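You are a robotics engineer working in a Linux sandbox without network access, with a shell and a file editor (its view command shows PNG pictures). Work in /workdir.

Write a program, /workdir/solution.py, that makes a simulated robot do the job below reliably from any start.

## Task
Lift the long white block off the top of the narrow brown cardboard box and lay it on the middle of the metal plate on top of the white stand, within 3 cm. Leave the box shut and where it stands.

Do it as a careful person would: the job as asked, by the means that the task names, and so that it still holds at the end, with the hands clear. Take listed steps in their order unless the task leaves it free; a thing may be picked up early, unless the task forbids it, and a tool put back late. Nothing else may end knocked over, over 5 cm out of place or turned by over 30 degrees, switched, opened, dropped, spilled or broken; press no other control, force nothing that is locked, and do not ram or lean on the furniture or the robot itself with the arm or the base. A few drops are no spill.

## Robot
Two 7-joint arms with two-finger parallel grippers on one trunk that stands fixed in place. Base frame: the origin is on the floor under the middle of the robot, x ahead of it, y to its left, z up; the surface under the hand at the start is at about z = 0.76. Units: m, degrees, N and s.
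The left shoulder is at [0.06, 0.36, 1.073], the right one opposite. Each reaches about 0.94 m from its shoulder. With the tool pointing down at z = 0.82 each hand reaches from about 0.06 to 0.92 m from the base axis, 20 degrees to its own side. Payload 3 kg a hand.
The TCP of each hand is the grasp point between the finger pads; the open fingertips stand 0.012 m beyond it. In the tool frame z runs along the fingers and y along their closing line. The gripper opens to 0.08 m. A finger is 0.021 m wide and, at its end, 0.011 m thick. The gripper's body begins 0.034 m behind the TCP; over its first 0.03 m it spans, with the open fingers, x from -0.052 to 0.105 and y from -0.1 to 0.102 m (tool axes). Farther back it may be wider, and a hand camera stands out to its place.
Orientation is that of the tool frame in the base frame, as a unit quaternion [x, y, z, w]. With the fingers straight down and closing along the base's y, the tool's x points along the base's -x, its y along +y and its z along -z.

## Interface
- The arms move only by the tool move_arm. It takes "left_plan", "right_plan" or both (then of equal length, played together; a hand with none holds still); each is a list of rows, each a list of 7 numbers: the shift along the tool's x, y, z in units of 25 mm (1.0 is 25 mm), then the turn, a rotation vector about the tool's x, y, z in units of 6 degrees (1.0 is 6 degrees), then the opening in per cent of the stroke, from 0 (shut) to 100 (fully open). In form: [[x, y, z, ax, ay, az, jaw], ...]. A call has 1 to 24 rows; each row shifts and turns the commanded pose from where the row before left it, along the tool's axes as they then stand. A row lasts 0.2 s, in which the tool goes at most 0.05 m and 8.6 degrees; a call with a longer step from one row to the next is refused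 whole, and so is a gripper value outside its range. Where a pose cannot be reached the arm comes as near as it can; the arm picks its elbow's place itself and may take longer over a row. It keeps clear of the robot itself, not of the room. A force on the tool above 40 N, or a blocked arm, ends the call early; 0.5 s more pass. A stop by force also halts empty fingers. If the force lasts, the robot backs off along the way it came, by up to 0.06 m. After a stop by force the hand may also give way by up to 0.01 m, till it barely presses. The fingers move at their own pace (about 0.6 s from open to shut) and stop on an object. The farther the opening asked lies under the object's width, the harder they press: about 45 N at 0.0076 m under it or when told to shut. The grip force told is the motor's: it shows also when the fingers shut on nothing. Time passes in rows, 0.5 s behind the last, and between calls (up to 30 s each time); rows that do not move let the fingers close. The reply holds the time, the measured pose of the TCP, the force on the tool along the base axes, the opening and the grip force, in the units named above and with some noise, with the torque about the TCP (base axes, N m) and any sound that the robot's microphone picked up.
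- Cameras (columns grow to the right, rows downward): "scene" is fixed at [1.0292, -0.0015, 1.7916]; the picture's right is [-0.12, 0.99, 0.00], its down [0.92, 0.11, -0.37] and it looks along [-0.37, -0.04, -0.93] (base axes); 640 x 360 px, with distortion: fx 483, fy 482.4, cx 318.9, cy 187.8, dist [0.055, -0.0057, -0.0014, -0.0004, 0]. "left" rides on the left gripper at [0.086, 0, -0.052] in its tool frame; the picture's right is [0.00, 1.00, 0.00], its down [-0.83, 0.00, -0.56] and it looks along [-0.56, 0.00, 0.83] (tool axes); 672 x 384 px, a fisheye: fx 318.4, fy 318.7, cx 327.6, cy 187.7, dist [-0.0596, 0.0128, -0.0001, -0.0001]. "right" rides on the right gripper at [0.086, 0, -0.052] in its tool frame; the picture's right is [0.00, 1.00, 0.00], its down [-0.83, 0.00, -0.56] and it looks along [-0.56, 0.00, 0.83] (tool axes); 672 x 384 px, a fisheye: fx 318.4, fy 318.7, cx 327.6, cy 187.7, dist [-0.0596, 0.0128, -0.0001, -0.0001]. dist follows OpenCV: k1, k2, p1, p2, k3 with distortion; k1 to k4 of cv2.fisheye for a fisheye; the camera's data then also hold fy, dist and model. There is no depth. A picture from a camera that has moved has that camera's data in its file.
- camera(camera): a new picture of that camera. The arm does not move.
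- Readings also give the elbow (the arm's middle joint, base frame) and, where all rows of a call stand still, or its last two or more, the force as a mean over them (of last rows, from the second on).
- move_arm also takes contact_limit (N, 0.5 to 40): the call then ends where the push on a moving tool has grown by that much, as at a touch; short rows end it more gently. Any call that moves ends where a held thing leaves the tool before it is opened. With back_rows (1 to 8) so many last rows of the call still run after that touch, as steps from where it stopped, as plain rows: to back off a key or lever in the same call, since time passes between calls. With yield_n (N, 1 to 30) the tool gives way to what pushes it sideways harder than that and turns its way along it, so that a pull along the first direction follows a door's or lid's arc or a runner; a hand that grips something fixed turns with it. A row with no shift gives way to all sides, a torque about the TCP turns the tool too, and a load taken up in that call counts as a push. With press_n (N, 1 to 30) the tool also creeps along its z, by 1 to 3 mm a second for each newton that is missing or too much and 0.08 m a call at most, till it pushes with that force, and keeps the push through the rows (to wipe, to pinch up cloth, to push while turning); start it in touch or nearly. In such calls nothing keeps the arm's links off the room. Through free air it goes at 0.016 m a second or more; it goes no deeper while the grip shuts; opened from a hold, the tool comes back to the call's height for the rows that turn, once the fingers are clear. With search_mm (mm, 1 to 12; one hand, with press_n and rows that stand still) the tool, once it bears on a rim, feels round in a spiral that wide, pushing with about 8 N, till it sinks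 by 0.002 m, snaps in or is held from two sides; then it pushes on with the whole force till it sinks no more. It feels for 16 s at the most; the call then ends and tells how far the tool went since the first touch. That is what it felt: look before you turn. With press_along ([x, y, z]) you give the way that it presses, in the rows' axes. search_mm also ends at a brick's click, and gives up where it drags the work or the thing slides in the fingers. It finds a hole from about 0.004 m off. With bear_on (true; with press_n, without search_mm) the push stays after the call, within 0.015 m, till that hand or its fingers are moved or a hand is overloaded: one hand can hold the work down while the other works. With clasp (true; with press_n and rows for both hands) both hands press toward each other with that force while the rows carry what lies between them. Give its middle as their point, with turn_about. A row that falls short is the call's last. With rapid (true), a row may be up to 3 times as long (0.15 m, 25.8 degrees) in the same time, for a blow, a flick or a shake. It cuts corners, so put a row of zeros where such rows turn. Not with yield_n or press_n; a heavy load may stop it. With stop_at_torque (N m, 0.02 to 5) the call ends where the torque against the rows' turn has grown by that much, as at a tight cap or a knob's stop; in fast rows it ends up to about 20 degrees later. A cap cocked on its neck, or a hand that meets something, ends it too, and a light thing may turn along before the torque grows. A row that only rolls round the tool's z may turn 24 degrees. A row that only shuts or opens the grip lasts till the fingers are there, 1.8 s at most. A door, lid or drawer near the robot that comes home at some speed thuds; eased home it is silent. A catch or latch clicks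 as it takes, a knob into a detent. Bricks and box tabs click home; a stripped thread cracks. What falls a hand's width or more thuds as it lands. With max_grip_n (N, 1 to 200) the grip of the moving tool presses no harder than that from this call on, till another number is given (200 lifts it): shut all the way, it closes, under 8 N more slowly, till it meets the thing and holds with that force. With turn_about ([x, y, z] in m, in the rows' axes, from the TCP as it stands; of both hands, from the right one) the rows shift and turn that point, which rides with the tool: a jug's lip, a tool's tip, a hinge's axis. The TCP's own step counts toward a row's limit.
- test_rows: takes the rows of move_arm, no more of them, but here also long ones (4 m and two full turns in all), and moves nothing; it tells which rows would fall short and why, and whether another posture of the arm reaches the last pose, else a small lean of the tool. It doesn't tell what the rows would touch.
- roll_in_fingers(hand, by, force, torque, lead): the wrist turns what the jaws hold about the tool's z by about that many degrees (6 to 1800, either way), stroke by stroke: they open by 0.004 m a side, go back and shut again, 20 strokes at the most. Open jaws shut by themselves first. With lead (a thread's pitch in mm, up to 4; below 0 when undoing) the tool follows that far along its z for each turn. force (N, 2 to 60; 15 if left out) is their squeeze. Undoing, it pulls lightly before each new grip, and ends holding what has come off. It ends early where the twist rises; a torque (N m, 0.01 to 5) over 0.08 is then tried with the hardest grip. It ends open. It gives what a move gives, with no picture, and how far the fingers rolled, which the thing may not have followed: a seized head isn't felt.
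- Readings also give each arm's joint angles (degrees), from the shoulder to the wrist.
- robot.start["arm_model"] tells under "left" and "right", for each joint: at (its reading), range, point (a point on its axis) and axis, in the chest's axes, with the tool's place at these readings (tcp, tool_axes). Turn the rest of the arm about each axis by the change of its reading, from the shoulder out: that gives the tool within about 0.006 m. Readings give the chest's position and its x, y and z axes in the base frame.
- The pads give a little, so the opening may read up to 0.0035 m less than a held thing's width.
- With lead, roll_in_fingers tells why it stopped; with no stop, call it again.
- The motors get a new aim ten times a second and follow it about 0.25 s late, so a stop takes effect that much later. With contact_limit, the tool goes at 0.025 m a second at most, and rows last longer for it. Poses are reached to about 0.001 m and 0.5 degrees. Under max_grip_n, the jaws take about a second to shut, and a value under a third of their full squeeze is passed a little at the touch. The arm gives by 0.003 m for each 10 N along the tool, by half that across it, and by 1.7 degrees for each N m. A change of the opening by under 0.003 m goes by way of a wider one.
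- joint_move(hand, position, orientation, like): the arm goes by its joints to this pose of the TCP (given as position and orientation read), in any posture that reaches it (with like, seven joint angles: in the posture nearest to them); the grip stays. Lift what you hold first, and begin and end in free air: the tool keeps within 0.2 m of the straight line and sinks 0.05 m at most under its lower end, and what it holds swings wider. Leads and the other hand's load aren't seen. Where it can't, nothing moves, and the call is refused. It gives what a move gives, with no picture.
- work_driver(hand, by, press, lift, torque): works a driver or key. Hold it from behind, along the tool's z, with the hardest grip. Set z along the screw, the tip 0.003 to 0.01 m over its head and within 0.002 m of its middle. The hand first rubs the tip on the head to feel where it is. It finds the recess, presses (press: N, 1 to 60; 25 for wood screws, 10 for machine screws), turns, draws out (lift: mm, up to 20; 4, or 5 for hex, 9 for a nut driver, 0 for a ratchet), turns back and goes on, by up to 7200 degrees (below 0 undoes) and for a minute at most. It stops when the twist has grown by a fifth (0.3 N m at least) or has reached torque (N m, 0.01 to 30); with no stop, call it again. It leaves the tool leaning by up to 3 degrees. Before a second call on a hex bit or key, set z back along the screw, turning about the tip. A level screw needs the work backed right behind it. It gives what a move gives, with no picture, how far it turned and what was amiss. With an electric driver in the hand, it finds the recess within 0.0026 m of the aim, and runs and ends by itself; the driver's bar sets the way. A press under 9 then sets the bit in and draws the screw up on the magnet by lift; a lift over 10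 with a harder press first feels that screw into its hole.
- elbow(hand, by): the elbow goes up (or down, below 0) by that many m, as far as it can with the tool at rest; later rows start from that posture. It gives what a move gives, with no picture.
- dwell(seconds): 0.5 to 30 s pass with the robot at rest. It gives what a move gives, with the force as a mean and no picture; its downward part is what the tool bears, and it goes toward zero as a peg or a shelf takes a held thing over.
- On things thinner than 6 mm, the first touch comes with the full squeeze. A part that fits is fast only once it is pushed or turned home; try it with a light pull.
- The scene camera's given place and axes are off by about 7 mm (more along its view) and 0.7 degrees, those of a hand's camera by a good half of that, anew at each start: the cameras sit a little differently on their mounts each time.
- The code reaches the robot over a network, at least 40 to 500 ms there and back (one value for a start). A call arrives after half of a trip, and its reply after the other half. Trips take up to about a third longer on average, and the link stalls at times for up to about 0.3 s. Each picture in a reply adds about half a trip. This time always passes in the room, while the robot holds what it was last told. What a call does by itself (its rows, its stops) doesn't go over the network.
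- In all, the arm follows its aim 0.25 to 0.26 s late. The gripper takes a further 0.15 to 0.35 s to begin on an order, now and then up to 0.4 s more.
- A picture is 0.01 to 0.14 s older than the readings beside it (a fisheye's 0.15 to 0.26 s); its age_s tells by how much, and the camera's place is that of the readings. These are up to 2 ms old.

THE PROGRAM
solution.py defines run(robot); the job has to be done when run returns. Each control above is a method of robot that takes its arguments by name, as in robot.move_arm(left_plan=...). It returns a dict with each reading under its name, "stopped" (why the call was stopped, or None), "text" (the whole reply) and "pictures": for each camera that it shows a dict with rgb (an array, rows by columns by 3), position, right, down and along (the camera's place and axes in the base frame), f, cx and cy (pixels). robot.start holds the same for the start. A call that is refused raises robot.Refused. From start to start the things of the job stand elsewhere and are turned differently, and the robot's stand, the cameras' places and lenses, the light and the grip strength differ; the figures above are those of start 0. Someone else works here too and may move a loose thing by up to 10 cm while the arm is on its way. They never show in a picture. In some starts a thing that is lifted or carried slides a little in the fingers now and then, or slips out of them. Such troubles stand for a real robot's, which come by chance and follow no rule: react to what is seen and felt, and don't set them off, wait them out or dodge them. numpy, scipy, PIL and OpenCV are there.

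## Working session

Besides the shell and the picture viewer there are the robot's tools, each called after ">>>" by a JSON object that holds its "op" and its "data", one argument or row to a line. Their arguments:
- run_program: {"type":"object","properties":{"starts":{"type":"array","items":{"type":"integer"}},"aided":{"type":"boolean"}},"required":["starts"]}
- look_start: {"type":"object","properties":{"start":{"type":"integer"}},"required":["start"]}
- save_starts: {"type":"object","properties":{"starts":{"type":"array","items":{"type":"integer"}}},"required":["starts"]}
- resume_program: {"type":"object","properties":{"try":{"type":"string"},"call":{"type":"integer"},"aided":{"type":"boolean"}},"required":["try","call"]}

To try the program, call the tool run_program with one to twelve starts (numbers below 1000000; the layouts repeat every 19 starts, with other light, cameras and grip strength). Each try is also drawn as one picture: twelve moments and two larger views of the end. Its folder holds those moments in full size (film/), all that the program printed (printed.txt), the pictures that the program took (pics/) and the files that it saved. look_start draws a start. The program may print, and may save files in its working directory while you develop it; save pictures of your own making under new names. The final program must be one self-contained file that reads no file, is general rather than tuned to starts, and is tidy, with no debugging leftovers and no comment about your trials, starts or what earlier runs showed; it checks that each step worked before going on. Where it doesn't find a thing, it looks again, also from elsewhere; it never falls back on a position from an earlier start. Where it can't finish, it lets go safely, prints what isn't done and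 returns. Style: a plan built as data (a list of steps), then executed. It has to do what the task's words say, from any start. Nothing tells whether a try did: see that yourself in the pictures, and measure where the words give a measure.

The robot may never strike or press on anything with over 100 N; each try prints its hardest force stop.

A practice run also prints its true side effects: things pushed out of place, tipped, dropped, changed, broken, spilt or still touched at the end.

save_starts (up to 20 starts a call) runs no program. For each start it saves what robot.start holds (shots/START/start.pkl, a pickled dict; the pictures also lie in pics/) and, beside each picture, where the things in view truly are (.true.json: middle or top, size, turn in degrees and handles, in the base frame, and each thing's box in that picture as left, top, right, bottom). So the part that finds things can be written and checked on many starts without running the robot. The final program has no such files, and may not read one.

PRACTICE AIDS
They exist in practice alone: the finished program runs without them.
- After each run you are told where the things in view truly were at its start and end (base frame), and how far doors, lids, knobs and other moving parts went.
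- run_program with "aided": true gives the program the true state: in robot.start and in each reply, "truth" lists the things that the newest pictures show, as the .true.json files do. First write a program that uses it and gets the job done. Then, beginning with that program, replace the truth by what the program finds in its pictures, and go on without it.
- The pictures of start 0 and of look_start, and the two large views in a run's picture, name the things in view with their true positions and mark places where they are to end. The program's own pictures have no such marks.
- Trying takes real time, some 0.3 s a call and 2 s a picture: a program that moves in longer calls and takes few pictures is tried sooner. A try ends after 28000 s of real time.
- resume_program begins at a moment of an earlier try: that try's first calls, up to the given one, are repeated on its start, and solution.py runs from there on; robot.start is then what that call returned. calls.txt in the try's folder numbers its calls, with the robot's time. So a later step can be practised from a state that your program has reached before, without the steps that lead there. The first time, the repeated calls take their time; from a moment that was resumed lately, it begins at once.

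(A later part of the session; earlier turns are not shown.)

```bash
cd /workdir && ls && wc -l main.py && cat main.py
```

```text
__pycache__
base_v1.py
data.py
devtail.py
exp.py
exp_grip.py
explore1.py
explore2.py
final_v2.py
final_v3.py
final_v4.py
finders.py
inject.py
kin.py
m.png
m2005.png
m_left_0.png
m_left_10.png
m_right_0.png
m_right_10.png
m_scene_0.png
m_scene_10.png
main.py
mk.py
mm.png
mm.py
mont.py
pics
runs
scan.py
shots
show.py
solution.py
start0
stats_.py
t1.py
t10.py
t11.py
t12.py
t13.py
t14.py
t15.py
t16.py
t17.py
t18.py
t19.py
t2.py
t20.py
t21.py
t22.py
t23.py
t3.py
t30.pkl
t30.py
t31.py
t4.py
t5.py
t6.py
t7.py
t8.py
t9.py
vis.py
z.png
871 main.py
"""Lift the white block off the cardboard box and lay it on the middle of the stand's plate.

The plate is near the end of the arm's reach, so the hand leans forward with its camera on
top, where it looks straight down. The block is soft, so the squeeze is limited; only its top
face is white. If it slips out, it is looked for and picked up again from where it has landed;
with a grip that can't take it to the plate, it is first put back on the box.
Lengths are in m and angles in degrees; a heading is a direction in the floor's plane.
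"""
from collections import namedtuple
from itertools import product

import cv2
import numpy as np
from scipy.spatial import cKDTree
from scipy.spatial.transform import Rotation

UP = np.array([0.0, 0.0, 1.0])
TABLE_Z = 0.76

# The shapes of the things. The plate's marks are given from its middle, as x + iy.
LENGTH, WIDTH, THICKNESS = 0.117, 0.024, 0.016
LID_SIZE = (0.196, 0.071)
BOARD_THICKNESS = 0.017
STAND_SIZE, STAND_AHEAD = (0.30, 0.25), 0.053
SCREWS = [0.060 + 0.058j, -0.051 - 0.058j, 0.060 - 0.058j, -0.051 + 0.058j]
HOLES = [0.0096 + 0.0305 * np.exp(1j * np.radians(a)) for a in range(30, 360, 60)]
GREY_ON_BROWN = np.array([[0.0, 0.5, 1.3]])  # the weights of red, green and blue that show it best

# The robot.
LEAN = 33.0         # of the fingers from the vertical
REACH = 0.898       # from the shoulder to the TCP at that lean, with a little to spare
TIP_DROP = 0.0158   # from the TCP down to the fingers' lowest edge at that lean
NEAR_LEAN = 15.0    # for the table near the shoulder, where the wrist can't bend so far
TOW_LEANS = (50.0, 42.0, 35.0)  # with these the fingertips get to the foot of a wall
TOW_TURNS = (0.0, 15.0, 30.0)   # and with these toward a corner
AJAR, OPEN = 68, 100
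GRIP_N, TOUCH_N, PRESS_N, BUMP_N = 18, 2.5, 4, 8

# The job's limits.
GOOD_ENOUGH, ALLOWED = 0.018, 0.03
STRAY = 0.25        # how far from its place on the box the block can have got
MAX_SETBACKS = 16

Seen = namedtuple("Seen", "middle heading size score")  # a level rectangle: a thing's top
Grip = namedtuple("Grip", "point heading lean goal")    # the goal is what it takes the block to
Step = namedtuple("Step", "name action again")


class Setback(Exception):
    """A step did not have its effect."""


# ---------------------------------------------------------------- geometry

def axes_of(heading):
    c, s = np.cos(np.radians(heading)), np.sin(np.radians(heading))
    return np.array([c, s, 0.0]), np.array([-s, c, 0.0])


def wrapped(angle):
    return (angle + 180) % 360 - 180


def apart(a, b):
    """The distance between two points as seen from above."""
    return float(np.linalg.norm((a - b)[:2]))


def at_height(point, z):
    return np.array([point[0], point[1], z])


def patch(middle, heading, along, across):
    u, v = axes_of(heading)
    return middle + np.asarray(along)[:, None, None] * u + np.asarray(across)[None, :, None] * v


def over(thing, points, margin=0.0):
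    """Which points lie in the thing's outline as seen from above."""
    local = (points - thing.middle) @ np.transpose(axes_of(thing.heading))
    return np.all(np.abs(local) < np.array(thing.size) / 2 + margin, axis=-1)


def raised(block):
    """Whether it lies up on the box or the stand rather than down on the table or the board."""
    return block.middle[2] > TABLE_Z + 0.06


def orientation(heading, lean):
    return Rotation.from_euler("ZYX", [heading, -lean, 180], degrees=True)


def grid(xs, ys, zs):
    return np.stack(np.meshgrid(xs, ys, zs), -1).reshape(-1, 3)


# Points on the half-open fingers, the gripper's body and its camera, in the tool's axes.
HAND_POINTS = np.vstack([
    grid([-0.0105, 0.0105], [-0.039, -0.027, 0.027, 0.039], [0.012]),
    grid([-0.015, 0.015], [-0.06, 0.06], [-0.015]),
    grid(np.linspace(-0.052, 0.035, 8), np.linspace(-0.102, 0.102, 15), [-0.034, -0.07, -0.11]),
    grid(np.linspace(0.07, 0.105, 4), np.linspace(-0.02, 0.02, 5), [-0.045, -0.08]),
])


# ---------------------------------------------------------------- seeing

class View:
    """A picture with its camera: maps between pixels and the base frame."""

    def __init__(self, picture):
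        self.rgb = np.ascontiguousarray(picture["rgb"], dtype=np.uint8)
        self.levels = self.rgb.astype(np.float32)
        self.place = np.array(picture["position"], float)
        self.axes = np.array([picture[k] for k in ("right", "down", "along")], float)
        self.focal = np.array([picture["f"], picture.get("fy", picture["f"])], float)
        self.centre = np.array([picture["cx"], picture["cy"]], float)
        self.dist = np.array(picture.get("dist", np.zeros(5)), float)
        self.fisheye = picture.get("model") == "fisheye"

    def pixels(self, points):
        v = (points - self.place) @ self.axes.T
        if self.fisheye:
            r = np.hypot(v[..., 0], v[..., 1]) + 1e-12
            angle = np.arctan2(r, v[..., 2])
            bent = angle * np.polyval([*self.dist[3::-1], 1.0], angle ** 2)
            xy = v[..., :2] * (bent / r)[..., None]
        else:
            k1, k2, p1, p2, k3 = self.dist
            x, y = (np.clip(v[..., i] / np.maximum(v[..., 2], 1e-6), -1.5, 1.5) for i in (0, 1))
            r2 = x * x + y * y
            gain = np.polyval([k3, k2, k1, 1.0], r2)
            xy = np.stack([x * gain + 2 * p1 * x * y + p2 * (r2 + 2 * x * x),
                           y * gain + 2 * p2 * x * y + p1 * (r2 + 2 * y * y)], -1)
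        return xy * self.focal + self.centre

    def slopes(self, pixels):
        """How far each pixel's ray runs in x and y for each metre that it falls."""
        xy = ((np.asarray(pixels, float) - self.centre) / self.focal).reshape(-1, 1, 2)
        undistort = cv2.fisheye.undistortPoints if self.fisheye else cv2.undistortPoints
        xy = undistort(xy, np.eye(3), self.dist).reshape(-1, 2)
        rays = np.column_stack([xy, np.ones(len(xy))]) @ self.axes
        return rays[:, :2] / np.maximum(-rays[:, 2:], 1e-3)

    def point(self, slope, depth):
        return self.place + depth * np.array([slope[0], slope[1], -1.0])

    def colours(self, points):
        return cv2.remap(self.levels, self.pixels(points).astype(np.float32), None, cv2.INTER_LINEAR)

    def covered(self, points, thing):
        """Which points are in, under or behind the thing."""
        rays = points - self.place
        at_top = self.place + rays * (thing.middle[2] - self.place[2]) / rays[..., 2:]
        return over(thing, points, margin=0.005) | over(thing, at_top, margin=0.005)


def dark_spots(view):
    """Pixels of the small dark spots that have a light surface all round them."""
    grey = view.levels.mean(2)
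    contrast = np.zeros_like(grey)
    for radius in (3, 5, 8, 12, 18):
        ring = cv2.circle(np.zeros((2 * radius + 1,) * 2, np.uint8), (radius, radius), radius, 1)
        around = cv2.erode(cv2.GaussianBlur(grey, (0, 0), 0.6), ring)
        inside = cv2.GaussianBlur(grey, (0, 0), radius / 4)
        contrast = np.maximum(contrast, (around - inside) * (around > 70))
    rows, cols = np.nonzero((contrast == cv2.dilate(contrast, np.ones((7, 7)))) & (contrast > 5))
    return np.column_stack([cols, rows])[np.argsort(-contrast[rows, cols])[:90]]


def plate_in(view):
    """The plate, known by its four screws and its ring of holes; None if it isn't seen."""
    pixels = dark_spots(view)
    if len(pixels) < 6:
        return None
    slopes = view.slopes(pixels)
    spots, tree, marks = slopes @ [1, 1j], cKDTree(slopes), np.array(SCREWS + HOLES)
    first, second = np.nonzero(~np.eye(len(spots), dtype=bool))
    best, plate = 5.5, None
    for a, b in (SCREWS[:2], SCREWS[2:]):
        gain = (spots[first] - spots[second]) / (a - b)
        height = view.place[2] - 1 / (np.abs(gain) + 1e-9) - TABLE_Z
        likely = (height > 0.06) & (height < 0.28)
        if not likely.any():
            continue
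        gain = gain[likely, None]
        expected = spots[first[likely], None] + gain * (marks - a)
        miss, nearest = tree.query(np.stack([expected.real, expected.imag], -1))
        miss /= 0.004 * np.abs(gain) + 1 / view.focal[0]
        scores = np.clip(1 - miss ** 2, 0, None).sum(1)
        k = scores.argmax()
        if scores[k] > best:
            best, hit = scores[k], miss[k] < 1
            scale, origin = np.polyfit(marks[hit], spots[nearest[k][hit]], 1)
            middle = view.point([origin.real, origin.imag], 1 / abs(scale))
            plate = Seen(middle, np.degrees(np.angle(scale)), (0.18, 0.18), best)
    return plate


def light_outlines(view):
    """The outlines, in pixels, of what is whiter than each of many thresholds, leads left out."""
    white = cv2.GaussianBlur(view.rgb.min(2), (0, 0), 0.7)
    lead = int(np.clip(0.003 * view.focal[0] / (view.place[2] - TABLE_Z), 2, 6)) * 2 + 1
    white = cv2.morphologyEx(white, cv2.MORPH_OPEN, np.ones((lead, lead), np.uint8))
    for threshold in range(60, 255, 8):
        mask = (white > threshold).astype(np.uint8)
        for outline in cv2.findContours(mask, cv2.RETR_LIST, cv2.CHAIN_APPROX_NONE)[0]:
            if len(outline) > 60 and cv2.contourArea(outline, True) < 0:
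                yield outline[:, 0]


def colourless(colours):
    channels = np.moveaxis(colours, -1, 0).copy()
    return channels.min(0) > 0.7 * channels.max(0)


def dark_grey(colours):
    return colourless(colours) & (colours[..., 1] < 110)


def light_grey(colours):
    return colourless(colours) & (colours.max(-1) > 130)


def is_white(view, bar):
    strip = view.colours(patch(bar.middle, bar.heading, np.linspace(-0.045, 0.045, 30), [-0.003, 0.003]))
    return light_grey(np.median(strip.reshape(-1, 3), 0)) and strip.min(-1).std() < 15


def white_bars(view):
    """White blobs of the block's shape. Its length gives their height; the score is how
    many thresholds show them."""
    pixel, groups = 1 / view.focal[0], []
    for outline in light_outlines(view):
        slopes = view.slopes(outline).astype(np.float32)
        slope, (long, short), heading = cv2.minAreaRect(slopes)
        if long < short:
            long, short, heading = short, long, heading + 90
        depth = LENGTH / (long + pixel)
        bar = Seen(view.point(slope, depth), heading, (LENGTH, short * depth), 1)
        if (0.012 < bar.size[1] < 0.042 and -0.05 < bar.middle[2] - TABLE_Z < 0.26
                and cv2.contourArea(slopes) > 0.8 * long * short):
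            for place, group in groups:
                if np.linalg.norm(np.subtract(slope, place)) < 0.15 * long:
                    group.append(bar)
                    break
            else:
                groups.append((slope, [bar]))
    bars = [group[len(group) // 2]._replace(score=len(group)) for _, group in groups]
    return [bar for bar in bars if bar.score >= 2 and is_white(view, bar)]


def rectangle_in(view, near, size, span, step, fill=None, faint=False, shun=None):
    """The best outline of that size on the level of near and within span of it. It is found
    by its edges, so also white on white. fill tells which colours may lie inside. A faint
    outline has to be lighter than what lies round it, but one clear end will do. shun is a
    thing whose part of the picture is left out."""
    half_l, half_w, n = (round(x / step) for x in (size[0] / 2, size[1] / 2, span))
    along, across = (np.arange(-n - half - 4, n + half + 5) * step for half in (half_l, half_w))
    beyond = np.hypot(*np.mgrid[-n:n + 1, -n:n + 1]) > n

    def edges(image, dx, dy, sign):
        change = cv2.Sobel(cv2.blur(image, (1, 7) if dx else (7, 1)), -1, dx, dy)
        change = cv2.transform(change, -sign * GREY_ON_BROWN) if faint else np.linalg.norm(change, axis=2)
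        return np.maximum(change, 0) / (np.abs(change) + 48)

    def shifted(image, i, j):
        return image[half_l + 4 + i:, half_w + 4 + j:][:2 * n + 1, :2 * n + 1]

    best = Seen(near, 0.0, size, -np.inf)
    for heading in np.arange(-90, 90, 3.0):
        points = patch(near, heading, along, across)
        image = view.colours(points)
        sides, ends = [], []
        clutter = (~fill(image) if fill else False) | (view.covered(points, shun) if shun else False)
        for sign in (1, -1):
            side, end = edges(image, 1, 0, sign), edges(image, 0, 1, sign)
            clutter = np.maximum(clutter, np.maximum(side, end))
            side = cv2.dilate(cv2.blur(side, (1, 2 * half_l - 8)), np.ones((1, 2)))
            end = cv2.dilate(cv2.blur(end, (max(2 * half_w - 8, 4), 1)), np.ones((3, 1)))
            sides.append(shifted(side, 0, sign * half_w))
            ends.append(shifted(end, sign * half_l, 0))
        rim = np.prod(sides, 0) * (np.mean(ends, 0) ** 2 if faint else np.prod(ends, 0))
        clutter = cv2.blur(clutter, (max(2 * half_w - 9, 3), 2 * half_l - 9))
        score = np.abs(rim) ** 0.25 - shifted(clutter, 0, 0) - beyond
        i, j = np.unravel_index(score.argmax(), score.shape)
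        if score[i, j] > best.score:
            u, v = axes_of(heading)
            best = Seen(near + step * ((i - n) * u + (j - n) * v), heading, size, float(score[i, j]))
    return best


def block_on(view, surfaces, span, step, **looks):
    """The best outline of the block lying flat or on its side, near one of those points."""
    ways = product(surfaces, [(WIDTH, THICKNESS), (THICKNESS, WIDTH)])
    return max((rectangle_in(view, surface + height * UP, (LENGTH, width), span, step, **looks)
                for surface, (width, height) in ways), key=lambda bar: bar.score)


def held_end(view, root, heading, width):
    """The far end of the held block's top, from the point root on it just ahead of the
    fingers (ahead, left, up); None if it isn't seen. Its width gives its distance. An outline
    of uneven width has run into something bright below, and is left out."""
    u, v = axes_of(heading)
    depth, pixel = view.place[2] - root[2], 1 / view.focal[0]
    seed, start, ends = tuple(view.pixels(root).tolist()), (root - view.place) @ u / depth, []
    for outline in light_outlines(view):
        if cv2.pointPolygonTest(outline, seed, False) > 0:
            slopes = view.slopes(outline)
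            ahead, left = slopes @ u[:2], slopes @ v[:2]
            cuts = [left[np.abs(ahead - at) < 0.02] for at in np.linspace(start, ahead.max() - 0.05, 8)]
            widths = np.array([np.ptp(cut) + pixel if len(cut) else 0.0 for cut in cuts])
            if abs(widths[0] * depth / width - 1) < 0.2 and np.ptp(widths) < 0.4 * widths[0]:
< truncated lines 379-617 >
...self):
        for z in (TABLE_Z + 0.36, TABLE_Z + 0.43):
            view = self.view_of(self.origin, z)
            lid = view and rectangle_in(view, self.origin - THICKNESS * UP, LID_SIZE, 0.12, 0.002)
            if lid and lid.score > 0.3:
                return lid
        raise Setback("the box isn't seen")

    def possible_grip(self):
        """As near the block's middle as the reach to the goal and the things about it allow."""
        arm, block = self.arm, self.block
        outward = arm.outward(block.middle)
        headings = [h for h in block.heading % 180 + 180 * np.arange(-3, 3) if -70 < (h - outward) * arm.sign < 290]
        headings.sort(key=lambda h: abs(wrapped(h - outward)) + 0.2 * abs(h - arm.heading))
        for lean in [LEAN] if raised(block) else [LEAN, NEAR_LEAN]:
            goal = self.plate if arm is self.carrier and lean == LEAN else self.lid
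            for heading, back in product(headings, np.linspace(np.clip(arm.overreach(goal), 0, 0.045), 0.046, 5)):
                point = block.middle - back * axes_of(heading)[0]
                path = [at_height(point, self.safe_z()), point - 0.03 * UP]
                if self.lowest_z(point, heading, lean) < point[2] and arm.can_reach(path, heading, lean):
                    return Grip(point, heading, lean, goal)
        return None

    def choose_grip(self):
        grip = self.possible_grip()
        if not grip:
            raise Setback("the hand can't get at the block where it lies")
        return grip

    def choose_tow(self, clear):
        """Where, and at what heading and lean, the shut fingertips can press on the block's
        half that is nearer to the clear place."""
        arm, block = self.arm, self.block
        along = axes_of(block.heading)[0]
        along *= np.sign(along @ (clear - block.middle))
        for turn, out, ahead, lean in product(TOW_TURNS, (0.002, 0.007), (0.02, 0.033, 0.044, 0.052), TOW_LEANS):
            heading = arm.heading + arm.sign * turn
            point = block.middle + ahead * along - out * axes_of(heading)[0] + (TIP_DROP - 0.003) * UP
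            path = [at_height(point, self.safe_z()), point, at_height(clear, point[2])]
            if self.lowest_z(point, heading, lean) < point[2] and arm.can_reach(path, heading, lean):
                return point, heading, lean
        raise Setback("not even the fingertips can get at the block")

    def tow_block(self):
        """Draws the block along under the fingertips, to beside the near end of the box. The
        hand faces the box's wall."""
        arm, lid = self.arm, self.lid
        u, v = axes_of(lid.heading)
        clear = lid.middle - (LID_SIZE[0] / 2 + 0.06) * u + arm.sign * (LID_SIZE[1] / 2 + 0.075) * v
        self.get_ready(arm, lid.heading + 270 * arm.sign)
        point, heading, lean = self.choose_tow(clear)
        arm.set_jaws(0)
        self.travel(at_height(point, self.true_z(point) + 0.03), heading, lean)
        if not arm.feel_down(TABLE_Z + TIP_DROP + 0.006, PRESS_N):
            raise Setback("the fingertips did not land on the block")
        arm.go(at_height(clear, arm.position[2]), lean=lean, step=0.01, contact_limit=BUMP_N)
        arm.rise(self.safe_z())
        self.let_go()
        self.get_ready(arm)

    def let_go(self):
        """Opens the fingers. The next search for the block begins under them."""
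        self.block = self.block._replace(middle=self.arm.position)
        self.arm.set_jaws(AJAR)
        if self.arm.opening < 0.04:
            raise Setback("the fingers did not open")

    def set_down(self, z):
        """Lowers the block till it rests, with the TCP at about z, and lets go of it."""
        arm = self.arm
        for force in (TOUCH_N, 1.6 * TOUCH_N, 2.4 * TOUCH_N):
            touched = arm.feel_down(z - 0.025, force)
            if not arm.holds():
                raise Setback("the block slipped out")
            if not touched:
                raise Setback("there is nothing under the block")
            if arm.position[2] < z + 0.005:
                break
        self.let_go()
        arm.go(arm.position + 0.04 * UP, step=0.02)

    def empty_hand(self):
        """Lays a block that is still held back where it was taken from."""
        arm = self.arm
        if arm.jaw == 0:
            arm.note(self.robot.dwell(seconds=0.5))
        if arm.holds():
            z = max(arm.position[2], self.grip.point[2] + 0.01)
            arm.go(at_height(self.grip.point, z), self.grip.heading, self.grip.lean, step=0.025)
            self.set_down(self.grip.point[2])
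        if arm.jaw == 0:
            self.let_go()

    # The steps.

    def find_plate(self):
        for view in self.views([], first_time=self.plate is None):
            plate = plate_in(view)
            if plate:
                self.plate = plate
                return
        raise Setback("the plate isn't seen")

    def choose_arm(self):
        self.empty_hand()
        self.carrier = min(self.arms, key=lambda arm: apart(arm.shoulder, self.plate.middle))
        self.get_ready(self.carrier)

    def measure_plate(self):
        outward = axes_of(self.arm.outward(self.plate.middle))[0]
        for back, height in ((0.015, 0.14), (0.06, 0.12), (0.04, 0.19)):
            view = self.view_of(self.plate.middle - back * outward, self.plate_z() + height)
            plate = view and plate_in(view)
            if plate:
                self.plate = plate
                return
        raise Setback("the plate isn't seen from near by")

    def find_block(self):
        self.empty_hand()
        spots = []
        if self.block:
            z = self.safe_z() + 0.08
            spots = [(self.block.middle, z), *self.beside_plate(), (self.origin, z)]
        for view in self.views(spots, first_time=self.block is None):
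            block = self.block_in(view, self.origin)
            if block:
                self.block = block
                if self.origin is None:
                    self.origin = block.middle
                return
        self.mistaken, self.searched = [], True
        raise Setback("the block isn't seen")

    def measure_block(self):
        """Looks at the block from high over it. A fallen block may show only faintly, so this
        look has to agree with the one before. The box is measured if it may be in the way."""
        if self.on_plate():
            return
        for z in (self.safe_z() + 0.01, self.safe_z() + 0.09):
            view = self.view_of(self.block.middle, z)
            block = view and self.block_in(view, self.block.middle, within=0.04 if self.grip else 0.15)
            if block:
                self.block = block
                if not raised(block):
                    self.lid = self.measure_lid()
                elif not self.on_plate():
                    self.origin = block.middle
                return
        self.mistaken.append(self.block.middle)
        raise Setback("the block isn't where it seemed to be")

    def choose_hand(self):
        """A block that has fallen beside the box is for the hand of that side."""
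        arm = self.carrier
        if not raised(self.block):
            left = (self.block.middle - self.lid.middle) @ axes_of(self.lid.heading)[1]
            arm = max(self.arms, key=lambda arm: arm.sign * left)
        if arm is not self.arm:
            self.get_ready(arm)
            self.measure_block()

    def free_block(self):
        """A block that has landed too near the box or the stand is first drawn clear."""
        if not raised(self.block) and not self.possible_grip():
            self.tow_block()
            self.find_block()
            self.measure_block()

    def hover_over_block(self):
        """Looks once more from just over the block, and follows it if it has been moved."""
        arm = self.arm
        arm.jaw = AJAR
        for _ in range(3):
            before, grip = self.block, self.choose_grip()
            hover = before.middle - 0.028 * axes_of(grip.heading)[0] + 0.055 * UP
            hover[2] = max(hover[2], self.lowest_z(hover, grip.heading, grip.lean))
            self.travel(hover, grip.heading, grip.lean)
            block = self.block_in(arm.look(), before.middle, within=0.12)
            if not block and self.grip:  # an overturned block may not show from so near
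                return
            if not block or abs(block.middle[2] - before.middle[2]) > 0.022:
                break
            self.block = block
            if apart(before.middle, block.middle) < 0.012:
                return
        raise Setback("the block isn't there any more")

    def reach_block(self):
        """Sinks, with a finger on each side of the block, till the fingertips touch."""
        arm, grip = self.arm, self.choose_grip()
        far_to_turn = abs(grip.heading - arm.heading) + abs(grip.lean - arm.lean) > 12
        move = self.travel if far_to_turn else arm.go
        move(at_height(grip.point, arm.position[2]), grip.heading, grip.lean)
        top = self.true_z(self.block.middle)
        height_known = arm is self.carrier and self.z_error is not None
        if not arm.feel_down(top - 0.032 if raised(self.block) else TABLE_Z):
            raise Setback("the fingers found nothing for the block to lie on")
        if arm.position[2] > top + (0.009 if height_known else 0.022):
            raise Setback("the hand met something over the block")
        touch = arm.position[2]
        arm.go(at_height(grip.point, touch + 0.0015), lean=grip.lean)
        self.grip = grip._replace(point=arm.position)

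    def grip_block(self):
        arm = self.arm
        arm.set_jaws(0)
        if not arm.holds() or arm.opening < THICKNESS / 2:
            self.mistaken.append(self.block.middle)
            self.let_go()
            raise Setback("the fingers shut on no block")
        if self.z_error is None:
            self.z_error = self.block.middle[2] - (self.grip.point[2] - 0.0015 - TIP_DROP + THICKNESS)

    def lift_block(self):
        """Lifts the block over the plate's level and sees how it sits in the fingers."""
        arm, block, gripped = self.arm, self.block, self.arm.opening
        arm.go(at_height(arm.position, self.plate_z() + TIP_DROP + 0.032), lean=self.grip.lean, step=0.02)
        if not arm.holds():
            raise Setback("the block slipped out")
        flat = block.size[1] > (WIDTH + THICKNESS) / 2
        planned = block.middle - self.grip.point
        root = arm.position + 0.022 * axes_of(arm.heading)[0] + planned[2] * UP
        end = held_end(arm.look(), root, arm.heading, WIDTH if flat else THICKNESS)
        self.held, self.sag = np.array(axes_of(arm.heading)) @ planned, 0.0
        if end is not None:
            self.held = np.array([np.hypot(0.022 + end[0], end[2]) - LENGTH / 2, end[1]])
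            self.sag = abs(end[2])
        rolled = arm.opening < gripped - 0.0045
        too_short = arm.overreach(self.grip.goal) - self.held[0] > 0.012
        if (rolled or too_short or self.sag > 0.014) and self.regrips < 2:
            self.regrips += 1
            raise Setback("the block has shifted in the fingers")

    def carry_block(self):
        arm, goal = self.arm, self.grip.goal
        heading = arm.outward(goal.middle)
        u, v = axes_of(heading)
        aim = goal.middle - max(self.held[0], arm.overreach(goal) - 0.004) * u - self.held[1] * v
        if self.sag > 0.008:
            arm.go(arm.position + self.sag * UP, step=0.02)
        arm.go(at_height(aim, arm.position[2]), heading, self.grip.lean, step=0.025)
        if not arm.holds():
            raise Setback("the block slipped out")

    def lay_block(self):
        self.set_down(self.true_z(self.grip.goal.middle) + TIP_DROP + 0.0015)
        if self.grip.goal is not self.plate:
            raise Setback("this grip has only brought it back to the box")

    def check_block(self):
        """Measures how far the block lies from the middle of the plate, which may have been moved."""
        self.arm.jaw = OPEN
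        for point, z in self.beside_plate() + [(self.plate.middle, self.plate_z() + 0.12)]:
            view = self.view_of(point, z)
            if not view:
                continue
            plate = plate_in(view)
            if plate and apart(plate.middle, self.plate.middle) > 0.01:
                self.plate = plate._replace(middle=at_height(plate.middle, self.plate.middle[2]))
            block = self.block_on_plate(view)
            if block:
                self.block = block
                miss = apart(block.middle, self.plate.middle)
                if miss > (GOOD_ENOUGH if self.regrips < 4 else ALLOWED):
                    self.regrips += 1
                    raise Setback(f"the block lies {miss * 100:.1f} cm off the plate's middle")
                print(f"The block lies {miss * 100:.1f} cm from the plate's middle.")
                return
        raise Setback("the block isn't seen on the plate")

    def withdraw(self):
        if self.ready:
            self.get_ready(self.arm)

    def give_up(self):
        for action in (self.empty_hand, self.withdraw):
            try:
                action()
            except (Setback, self.robot.Refused) as why:
                print(f"While clearing the hand: {why}.")


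# Each step names the one to go back to if it fails.
PLAN = [
    Step("find the plate", Job.find_plate, again="find the plate"),
    Step("choose an arm", Job.choose_arm, again="choose an arm"),
    Step("measure the plate", Job.measure_plate, again="find the plate"),
    Step("find the block", Job.find_block, again="find the block"),
    Step("measure the block", Job.measure_block, again="find the block"),
    Step("choose a hand for it", Job.choose_hand, again="find the block"),
    Step("make room to grip it", Job.free_block, again="choose an arm"),
    Step("get over the block", Job.hover_over_block, again="find the block"),
    Step("reach the block", Job.reach_block, again="find the block"),
    Step("grip the block", Job.grip_block, again="find the block"),
    Step("lift the block", Job.lift_block, again="find the block"),
    Step("carry the block", Job.carry_block, again="find the block"),
    Step("lay the block on the plate", Job.lay_block, again="choose an arm"),
    Step("check where it lies", Job.check_block, again="find the block"),
    Step("withdraw", Job.withdraw, again="withdraw"),
]


def run(robot):
    job, names = Job(robot), [step.name for step in PLAN]
    at = setbacks = 0
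    while at < len(PLAN):
        step = PLAN[at]
        try:
            step.action(job)
            at += 1
        except (Setback, robot.Refused) as why:
            print(f"Could not {step.name}: {why}.")
            setbacks += 1
            if setbacks > MAX_SETBACKS:
                job.give_up()
                print("Not done: " + ", ".join(names[at:]) + ".")
                return
            at = names.index(step.again)
    print("Done.")
```

```bash
cd /workdir && sed -n 290,560p main.py
```

```text
    return best


def block_on(view, surfaces, span, step, **looks):
    """The best outline of the block lying flat or on its side, near one of those points."""
    ways = product(surfaces, [(WIDTH, THICKNESS), (THICKNESS, WIDTH)])
    return max((rectangle_in(view, surface + height * UP, (LENGTH, width), span, step, **looks)
                for surface, (width, height) in ways), key=lambda bar: bar.score)


def held_end(view, root, heading, width):
    """The far end of the held block's top, from the point root on it just ahead of the
    fingers (ahead, left, up); None if it isn't seen. Its width gives its distance. An outline
    of uneven width has run into something bright below, and is left out."""
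    u, v = axes_of(heading)
    depth, pixel = view.place[2] - root[2], 1 / view.focal[0]
    seed, start, ends = tuple(view.pixels(root).tolist()), (root - view.place) @ u / depth, []
    for outline in light_outlines(view):
        if cv2.pointPolygonTest(outline, seed, False) > 0:
            slopes = view.slopes(outline)
            ahead, left = slopes @ u[:2], slopes @ v[:2]
            cuts = [left[np.abs(ahead - at) < 0.02] for at in np.linspace(start, ahead.max() - 0.05, 8)]
            widths = np.array([np.ptp(cut) + pixel if len(cut) else 0.0 for cut in cuts])
            if abs(widths[0] * depth / width - 1) < 0.2 and np.ptp(widths) < 0.4 * widths[0]:
                slope = ahead.max() * u + (cuts[-1].max() + cuts[-1].min()) / 2 * v
                end = view.point(slope, width / widths[-1]) - root
                ends.append([end @ u, end @ v, end[2]])
    return np.median(ends, 0) if len(ends) >= 3 else None


# ---------------------------------------------------------------- moving

class Arm:
    """One arm. Its heading is counted on past a full turn, as the wrist has to turn."""

    def __init__(self, robot, side):
        self.robot, self.side = robot, side
        self.sign = 1 if side == "left" else -1
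        self.shoulder = np.array([0.06, 0.36 * self.sign, 1.073])
        self.home = np.array([0.56, 0.24 * self.sign, TABLE_Z + 0.39])
        self.aside = np.array([0.42, 0.46 * self.sign, TABLE_Z + 0.44])
        self.heading, self.jaw = 180.0 * self.sign, OPEN
        self.note(robot.start)

    def note(self, reply):
        self.position = np.array(reply[self.side + "_position"], float)
        self.turned = Rotation.from_quat(reply[self.side + "_orientation"])
        self.opening = float(reply[self.side + "_gripper_width"])
        self.stopped = reply["stopped"]
        x, y, z = self.turned.apply([1, 0, 0])
        self.heading += wrapped(np.degrees(np.arctan2(y, x)) - self.heading)
        self.lean = np.degrees(np.arcsin(z))

    def outward(self, point):
        """The heading from the shoulder to the point."""
        x, y, _ = point - self.shoulder
        return np.degrees(np.arctan2(y, x))

    def overreach(self, thing):
        """How far the thing's middle lies beyond the TCP's reach."""
        return apart(self.shoulder, thing.middle) - REACH

    def rows(self, targets, heading, lean, step, turn):
        """Rows along straight lines through the targets; the hand turns on the first."""
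        rows, start, turned = [], self.position, self.turned
        angles, goal = np.array([self.heading, self.lean]), np.array([heading, lean])
        for target in targets:
            n = int(np.ceil(max(np.linalg.norm(target - start) / step, np.abs(goal - angles).sum() / turn, 1)))
            for k in range(1, n + 1):
                after = orientation(*(angles + (goal - angles) * k / n))
                shift = turned.inv().apply((target - start) / n) / 0.025
                twist = (turned.inv() * after).as_rotvec(degrees=True) / 6
                rows.append([*shift.tolist(), *twist.tolist(), self.jaw])
                turned = after
            start, angles = target, goal
        return rows

    def can_reach(self, targets, heading, lean=LEAN):
        rows = self.rows(targets, heading, lean, step=0.15, turn=30)
        return "every row is in reach" in self.robot.test_rows(**{self.side + "_plan": rows})["text"]

    def play(self, rows, **options):
        """Runs the rows; false if something stopped them."""
        for i in range(0, len(rows), 24):
            self.note(self.robot.move_arm(**{self.side + "_plan": rows[i:i + 24]}, **options))
            if self.stopped:
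                return False
        return True

    def go(self, target, heading=None, lean=None, step=0.04, **options):
        """Moves in a straight line and checks that the hand has arrived."""
        heading = self.heading if heading is None else heading
        lean = self.lean if lean is None else lean
        if not self.play(self.rows([target], heading, lean, step, turn=7), **options):
            raise Setback(self.stopped)
        if np.linalg.norm(self.position - target) > 0.012 or abs(self.heading - heading) > 6:
            raise Setback("the hand fell short of its aim")

    def rise(self, z):
        """Goes straight up, as far as the joints allow, and checks only the height."""
        if self.position[2] < z - 0.01:
            self.play(self.rows([at_height(self.position, z)], self.heading, self.lean, step=0.04, turn=7))
        if self.position[2] < z - 0.03:
            raise Setback(self.stopped or "the hand did not get high enough")

    def feel_down(self, z, force=TOUCH_N):
        """Sinks slowly toward that height; true if something ended it on the way."""
        rows = self.rows([at_height(self.position, z)], self.heading, self.lean, step=0.002, turn=7)
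        return not self.play(rows, contact_limit=force)

    def set_jaws(self, opening):
        self.jaw = opening
        self.play([[0, 0, 0, 0, 0, 0, opening]], max_grip_n=GRIP_N)

    def holds(self):
        """The block may hang by a corner, in jaws that are all but shut."""
        return self.jaw == 0 and 0.0015 < self.opening < 0.032

    def look(self, camera=None):
        camera = camera or self.side
        return View(self.robot.camera(camera=camera)["pictures"][camera])


# ---------------------------------------------------------------- the job

class Job:
    """The steps, and what has been learnt of the room so far."""

    def __init__(self, robot):
        self.robot = robot
        self.arms = [Arm(robot, "right"), Arm(robot, "left")]
        self.arm = self.arms[0]     # the working arm
        self.carrier = self.arm     # the arm that serves the plate
        self.ready = False          # whether the working arm has been turned to its work
        self.plate = self.block = self.lid = None
        self.origin = None          # the block's place on the box
        self.mistaken = []          # places where a close look showed no block
        self.searched = False       # after a search in vain, fainter outlines count too
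        self.z_error = None         # the error in height of the carrier's camera, learnt by touch
        self.grip = None
        self.held = None            # the block's middle from the TCP (ahead, left)
        self.sag = 0.0
        self.regrips = 0

    # What is known of the room.

    def true_z(self, point):
        return point[2] - (self.z_error or 0.0)

    def plate_z(self):
        return self.true_z(self.plate.middle)

    def stand(self):
        middle = self.plate.middle + STAND_AHEAD * axes_of(self.plate.heading)[0]
        return Seen(middle, self.plate.heading, STAND_SIZE, self.plate.score)

    def on_plate(self):
        return over(self.plate, self.block.middle) and self.block.middle[2] > self.plate.middle[2]

    def safe_z(self):
        """A height at which the empty hand passes over everything."""
        return self.plate_z() + 0.08 if self.plate else TABLE_Z + 0.36

    def lowest_z(self, point, heading, lean):
        """How low the TCP may go there before the hand meets a thing that stands over the block."""
        hand = orientation(heading, lean).apply(HAND_POINTS)
        z = TABLE_Z
        for thing in (self.stand(), self.lid):
            if thing and thing.middle[2] > self.block.middle[2]:
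                inside = over(thing, point + hand, margin=0.01)
                if inside.any():
                    z = max(z, thing.middle[2] + 0.006 - hand[inside, 2].min())
        return z

    # Getting about and looking.

    def get_ready(self, arm, heading=0):
        """Takes the other hand aside and turns this one, upright and near the trunk."""
        if self.ready:
            self.arm.rise(self.safe_z())
            self.arm.go(self.arm.home, lean=0)
        if not self.ready or arm is not self.arm:
            idle = self.arms[arm is self.arms[0]]
            idle.go(idle.aside, heading=0 if self.ready else None, lean=0)
        self.arm, self.ready = arm, True
        arm.go(arm.home, heading=heading, lean=0)

    def travel(self, target, heading, lean=LEAN):
        """Up, across and slowly down, as far as these are needed."""
        arm, z = self.arm, self.safe_z()
        arm.rise(z)
        arm.go(at_height(target, max(z, target[2])), heading=heading, lean=lean)
        if target[2] < z:
            arm.go(target, heading=heading, lean=lean, step=0.01, contact_limit=BUMP_N)

    def view_of(self, point, z):
        """A picture from straight over the point with the TCP at z; None if out of reach."""
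        if not self.ready:
            self.get_ready(self.arm)
        heading = self.arm.outward(point)
        target = at_height(point, z) - 0.05 * axes_of(heading)[0]
        if not self.arm.can_reach([target], heading):
            return None
        self.travel(target, heading)
        return self.arm.look()

    def views(self, spots, first_time):
        """Pictures from the fixed camera and from over the spots, then from all over the table."""
        if first_time:
            yield from map(View, self.robot.start["pictures"].values())
        yield self.arm.look("scene")
        table = [(np.array([x, y, 0.0]), TABLE_Z + 0.38) for x in (0.62, 0.82) for y in (0, -0.22, 0.22)]
        for point, z in spots + table:
            view = self.view_of(point, z)
            if view:
                yield view
                yield self.arm.look("scene")

    def beside_plate(self):
        """Spots from which the plate doesn't glare."""
        u, v = axes_of(self.arm.outward(self.plate.middle))
        return [(self.plate.middle - 0.04 * u + side * 0.13 * v, self.plate_z() + 0.13)
                for side in (self.arm.sign, -self.arm.sign)]

    def may_be(self, block, near, within):
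        """Whether that can be the block: it is near the point or, as yet untouched, on the box."""
        if not block or any(apart(block.middle, place) < 0.03 for place in self.mistaken):
            return False
        if not self.grip and raised(block) and block.score >= 3:
            return True
        return (near is not None and apart(block.middle, near) < within
                and (apart(block.middle, self.origin) < STRAY or over(self.stand(), block.middle)))

    def block_on_plate(self, view):
        if apart(view.place, self.plate.middle) > 0.2:
            return None
        front = self.plate.middle - 0.04 * axes_of(self.plate.heading)[0]
        block = block_on(view, [front], 0.09, 0.001, fill=colourless)
        return block if block.score > 0.55 else None

    def sightings(self, view):
        """What looks like the block, the surest first. Once it has been handled it may lie white
        on white, or with a dark face up: that is darker than the box, but lighter than the table
        and the board."""
        bars = [bar for bar in white_bars(view) if not view.covered(bar.middle, self.stand())]
        yield from sorted(bars, key=lambda bar: -bar.score)
        if not self.grip or not view.fisheye:
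            return
        yield self.block_on_plate(view)
        block = block_on(view, [self.origin - THICKNESS * UP], 0.12, 0.002, fill=dark_grey)
        if block.score > 0.7:
            yield block
        table = at_height(view.place, TABLE_Z + (self.z_error or 0.0))
        for fill, least in ((light_grey, 0.62), (dark_grey, 0.29 if self.searched else 0.4)):
            block = block_on(view, [table, table + BOARD_THICKNESS * UP], 0.2, 0.002,
                             fill=fill, faint=True, shun=self.stand())
            if block.score > least:
                yield block

    def block_in(self, view, near, within=np.inf):
        return next((block for block in self.sightings(view) if self.may_be(block, near, within)), None)

    def measure_lid(self):
        for z in (TABLE_Z + 0.36, TABLE_Z + 0.43):
            view = self.view_of(self.origin, z)
            lid = view and rectangle_in(view, self.origin - THICKNESS * UP, LID_SIZE, 0.12, 0.002)
            if lid and lid.score > 0.3:
                return lid
        raise Setback("the box isn't seen")

    def possible_grip(self):
```

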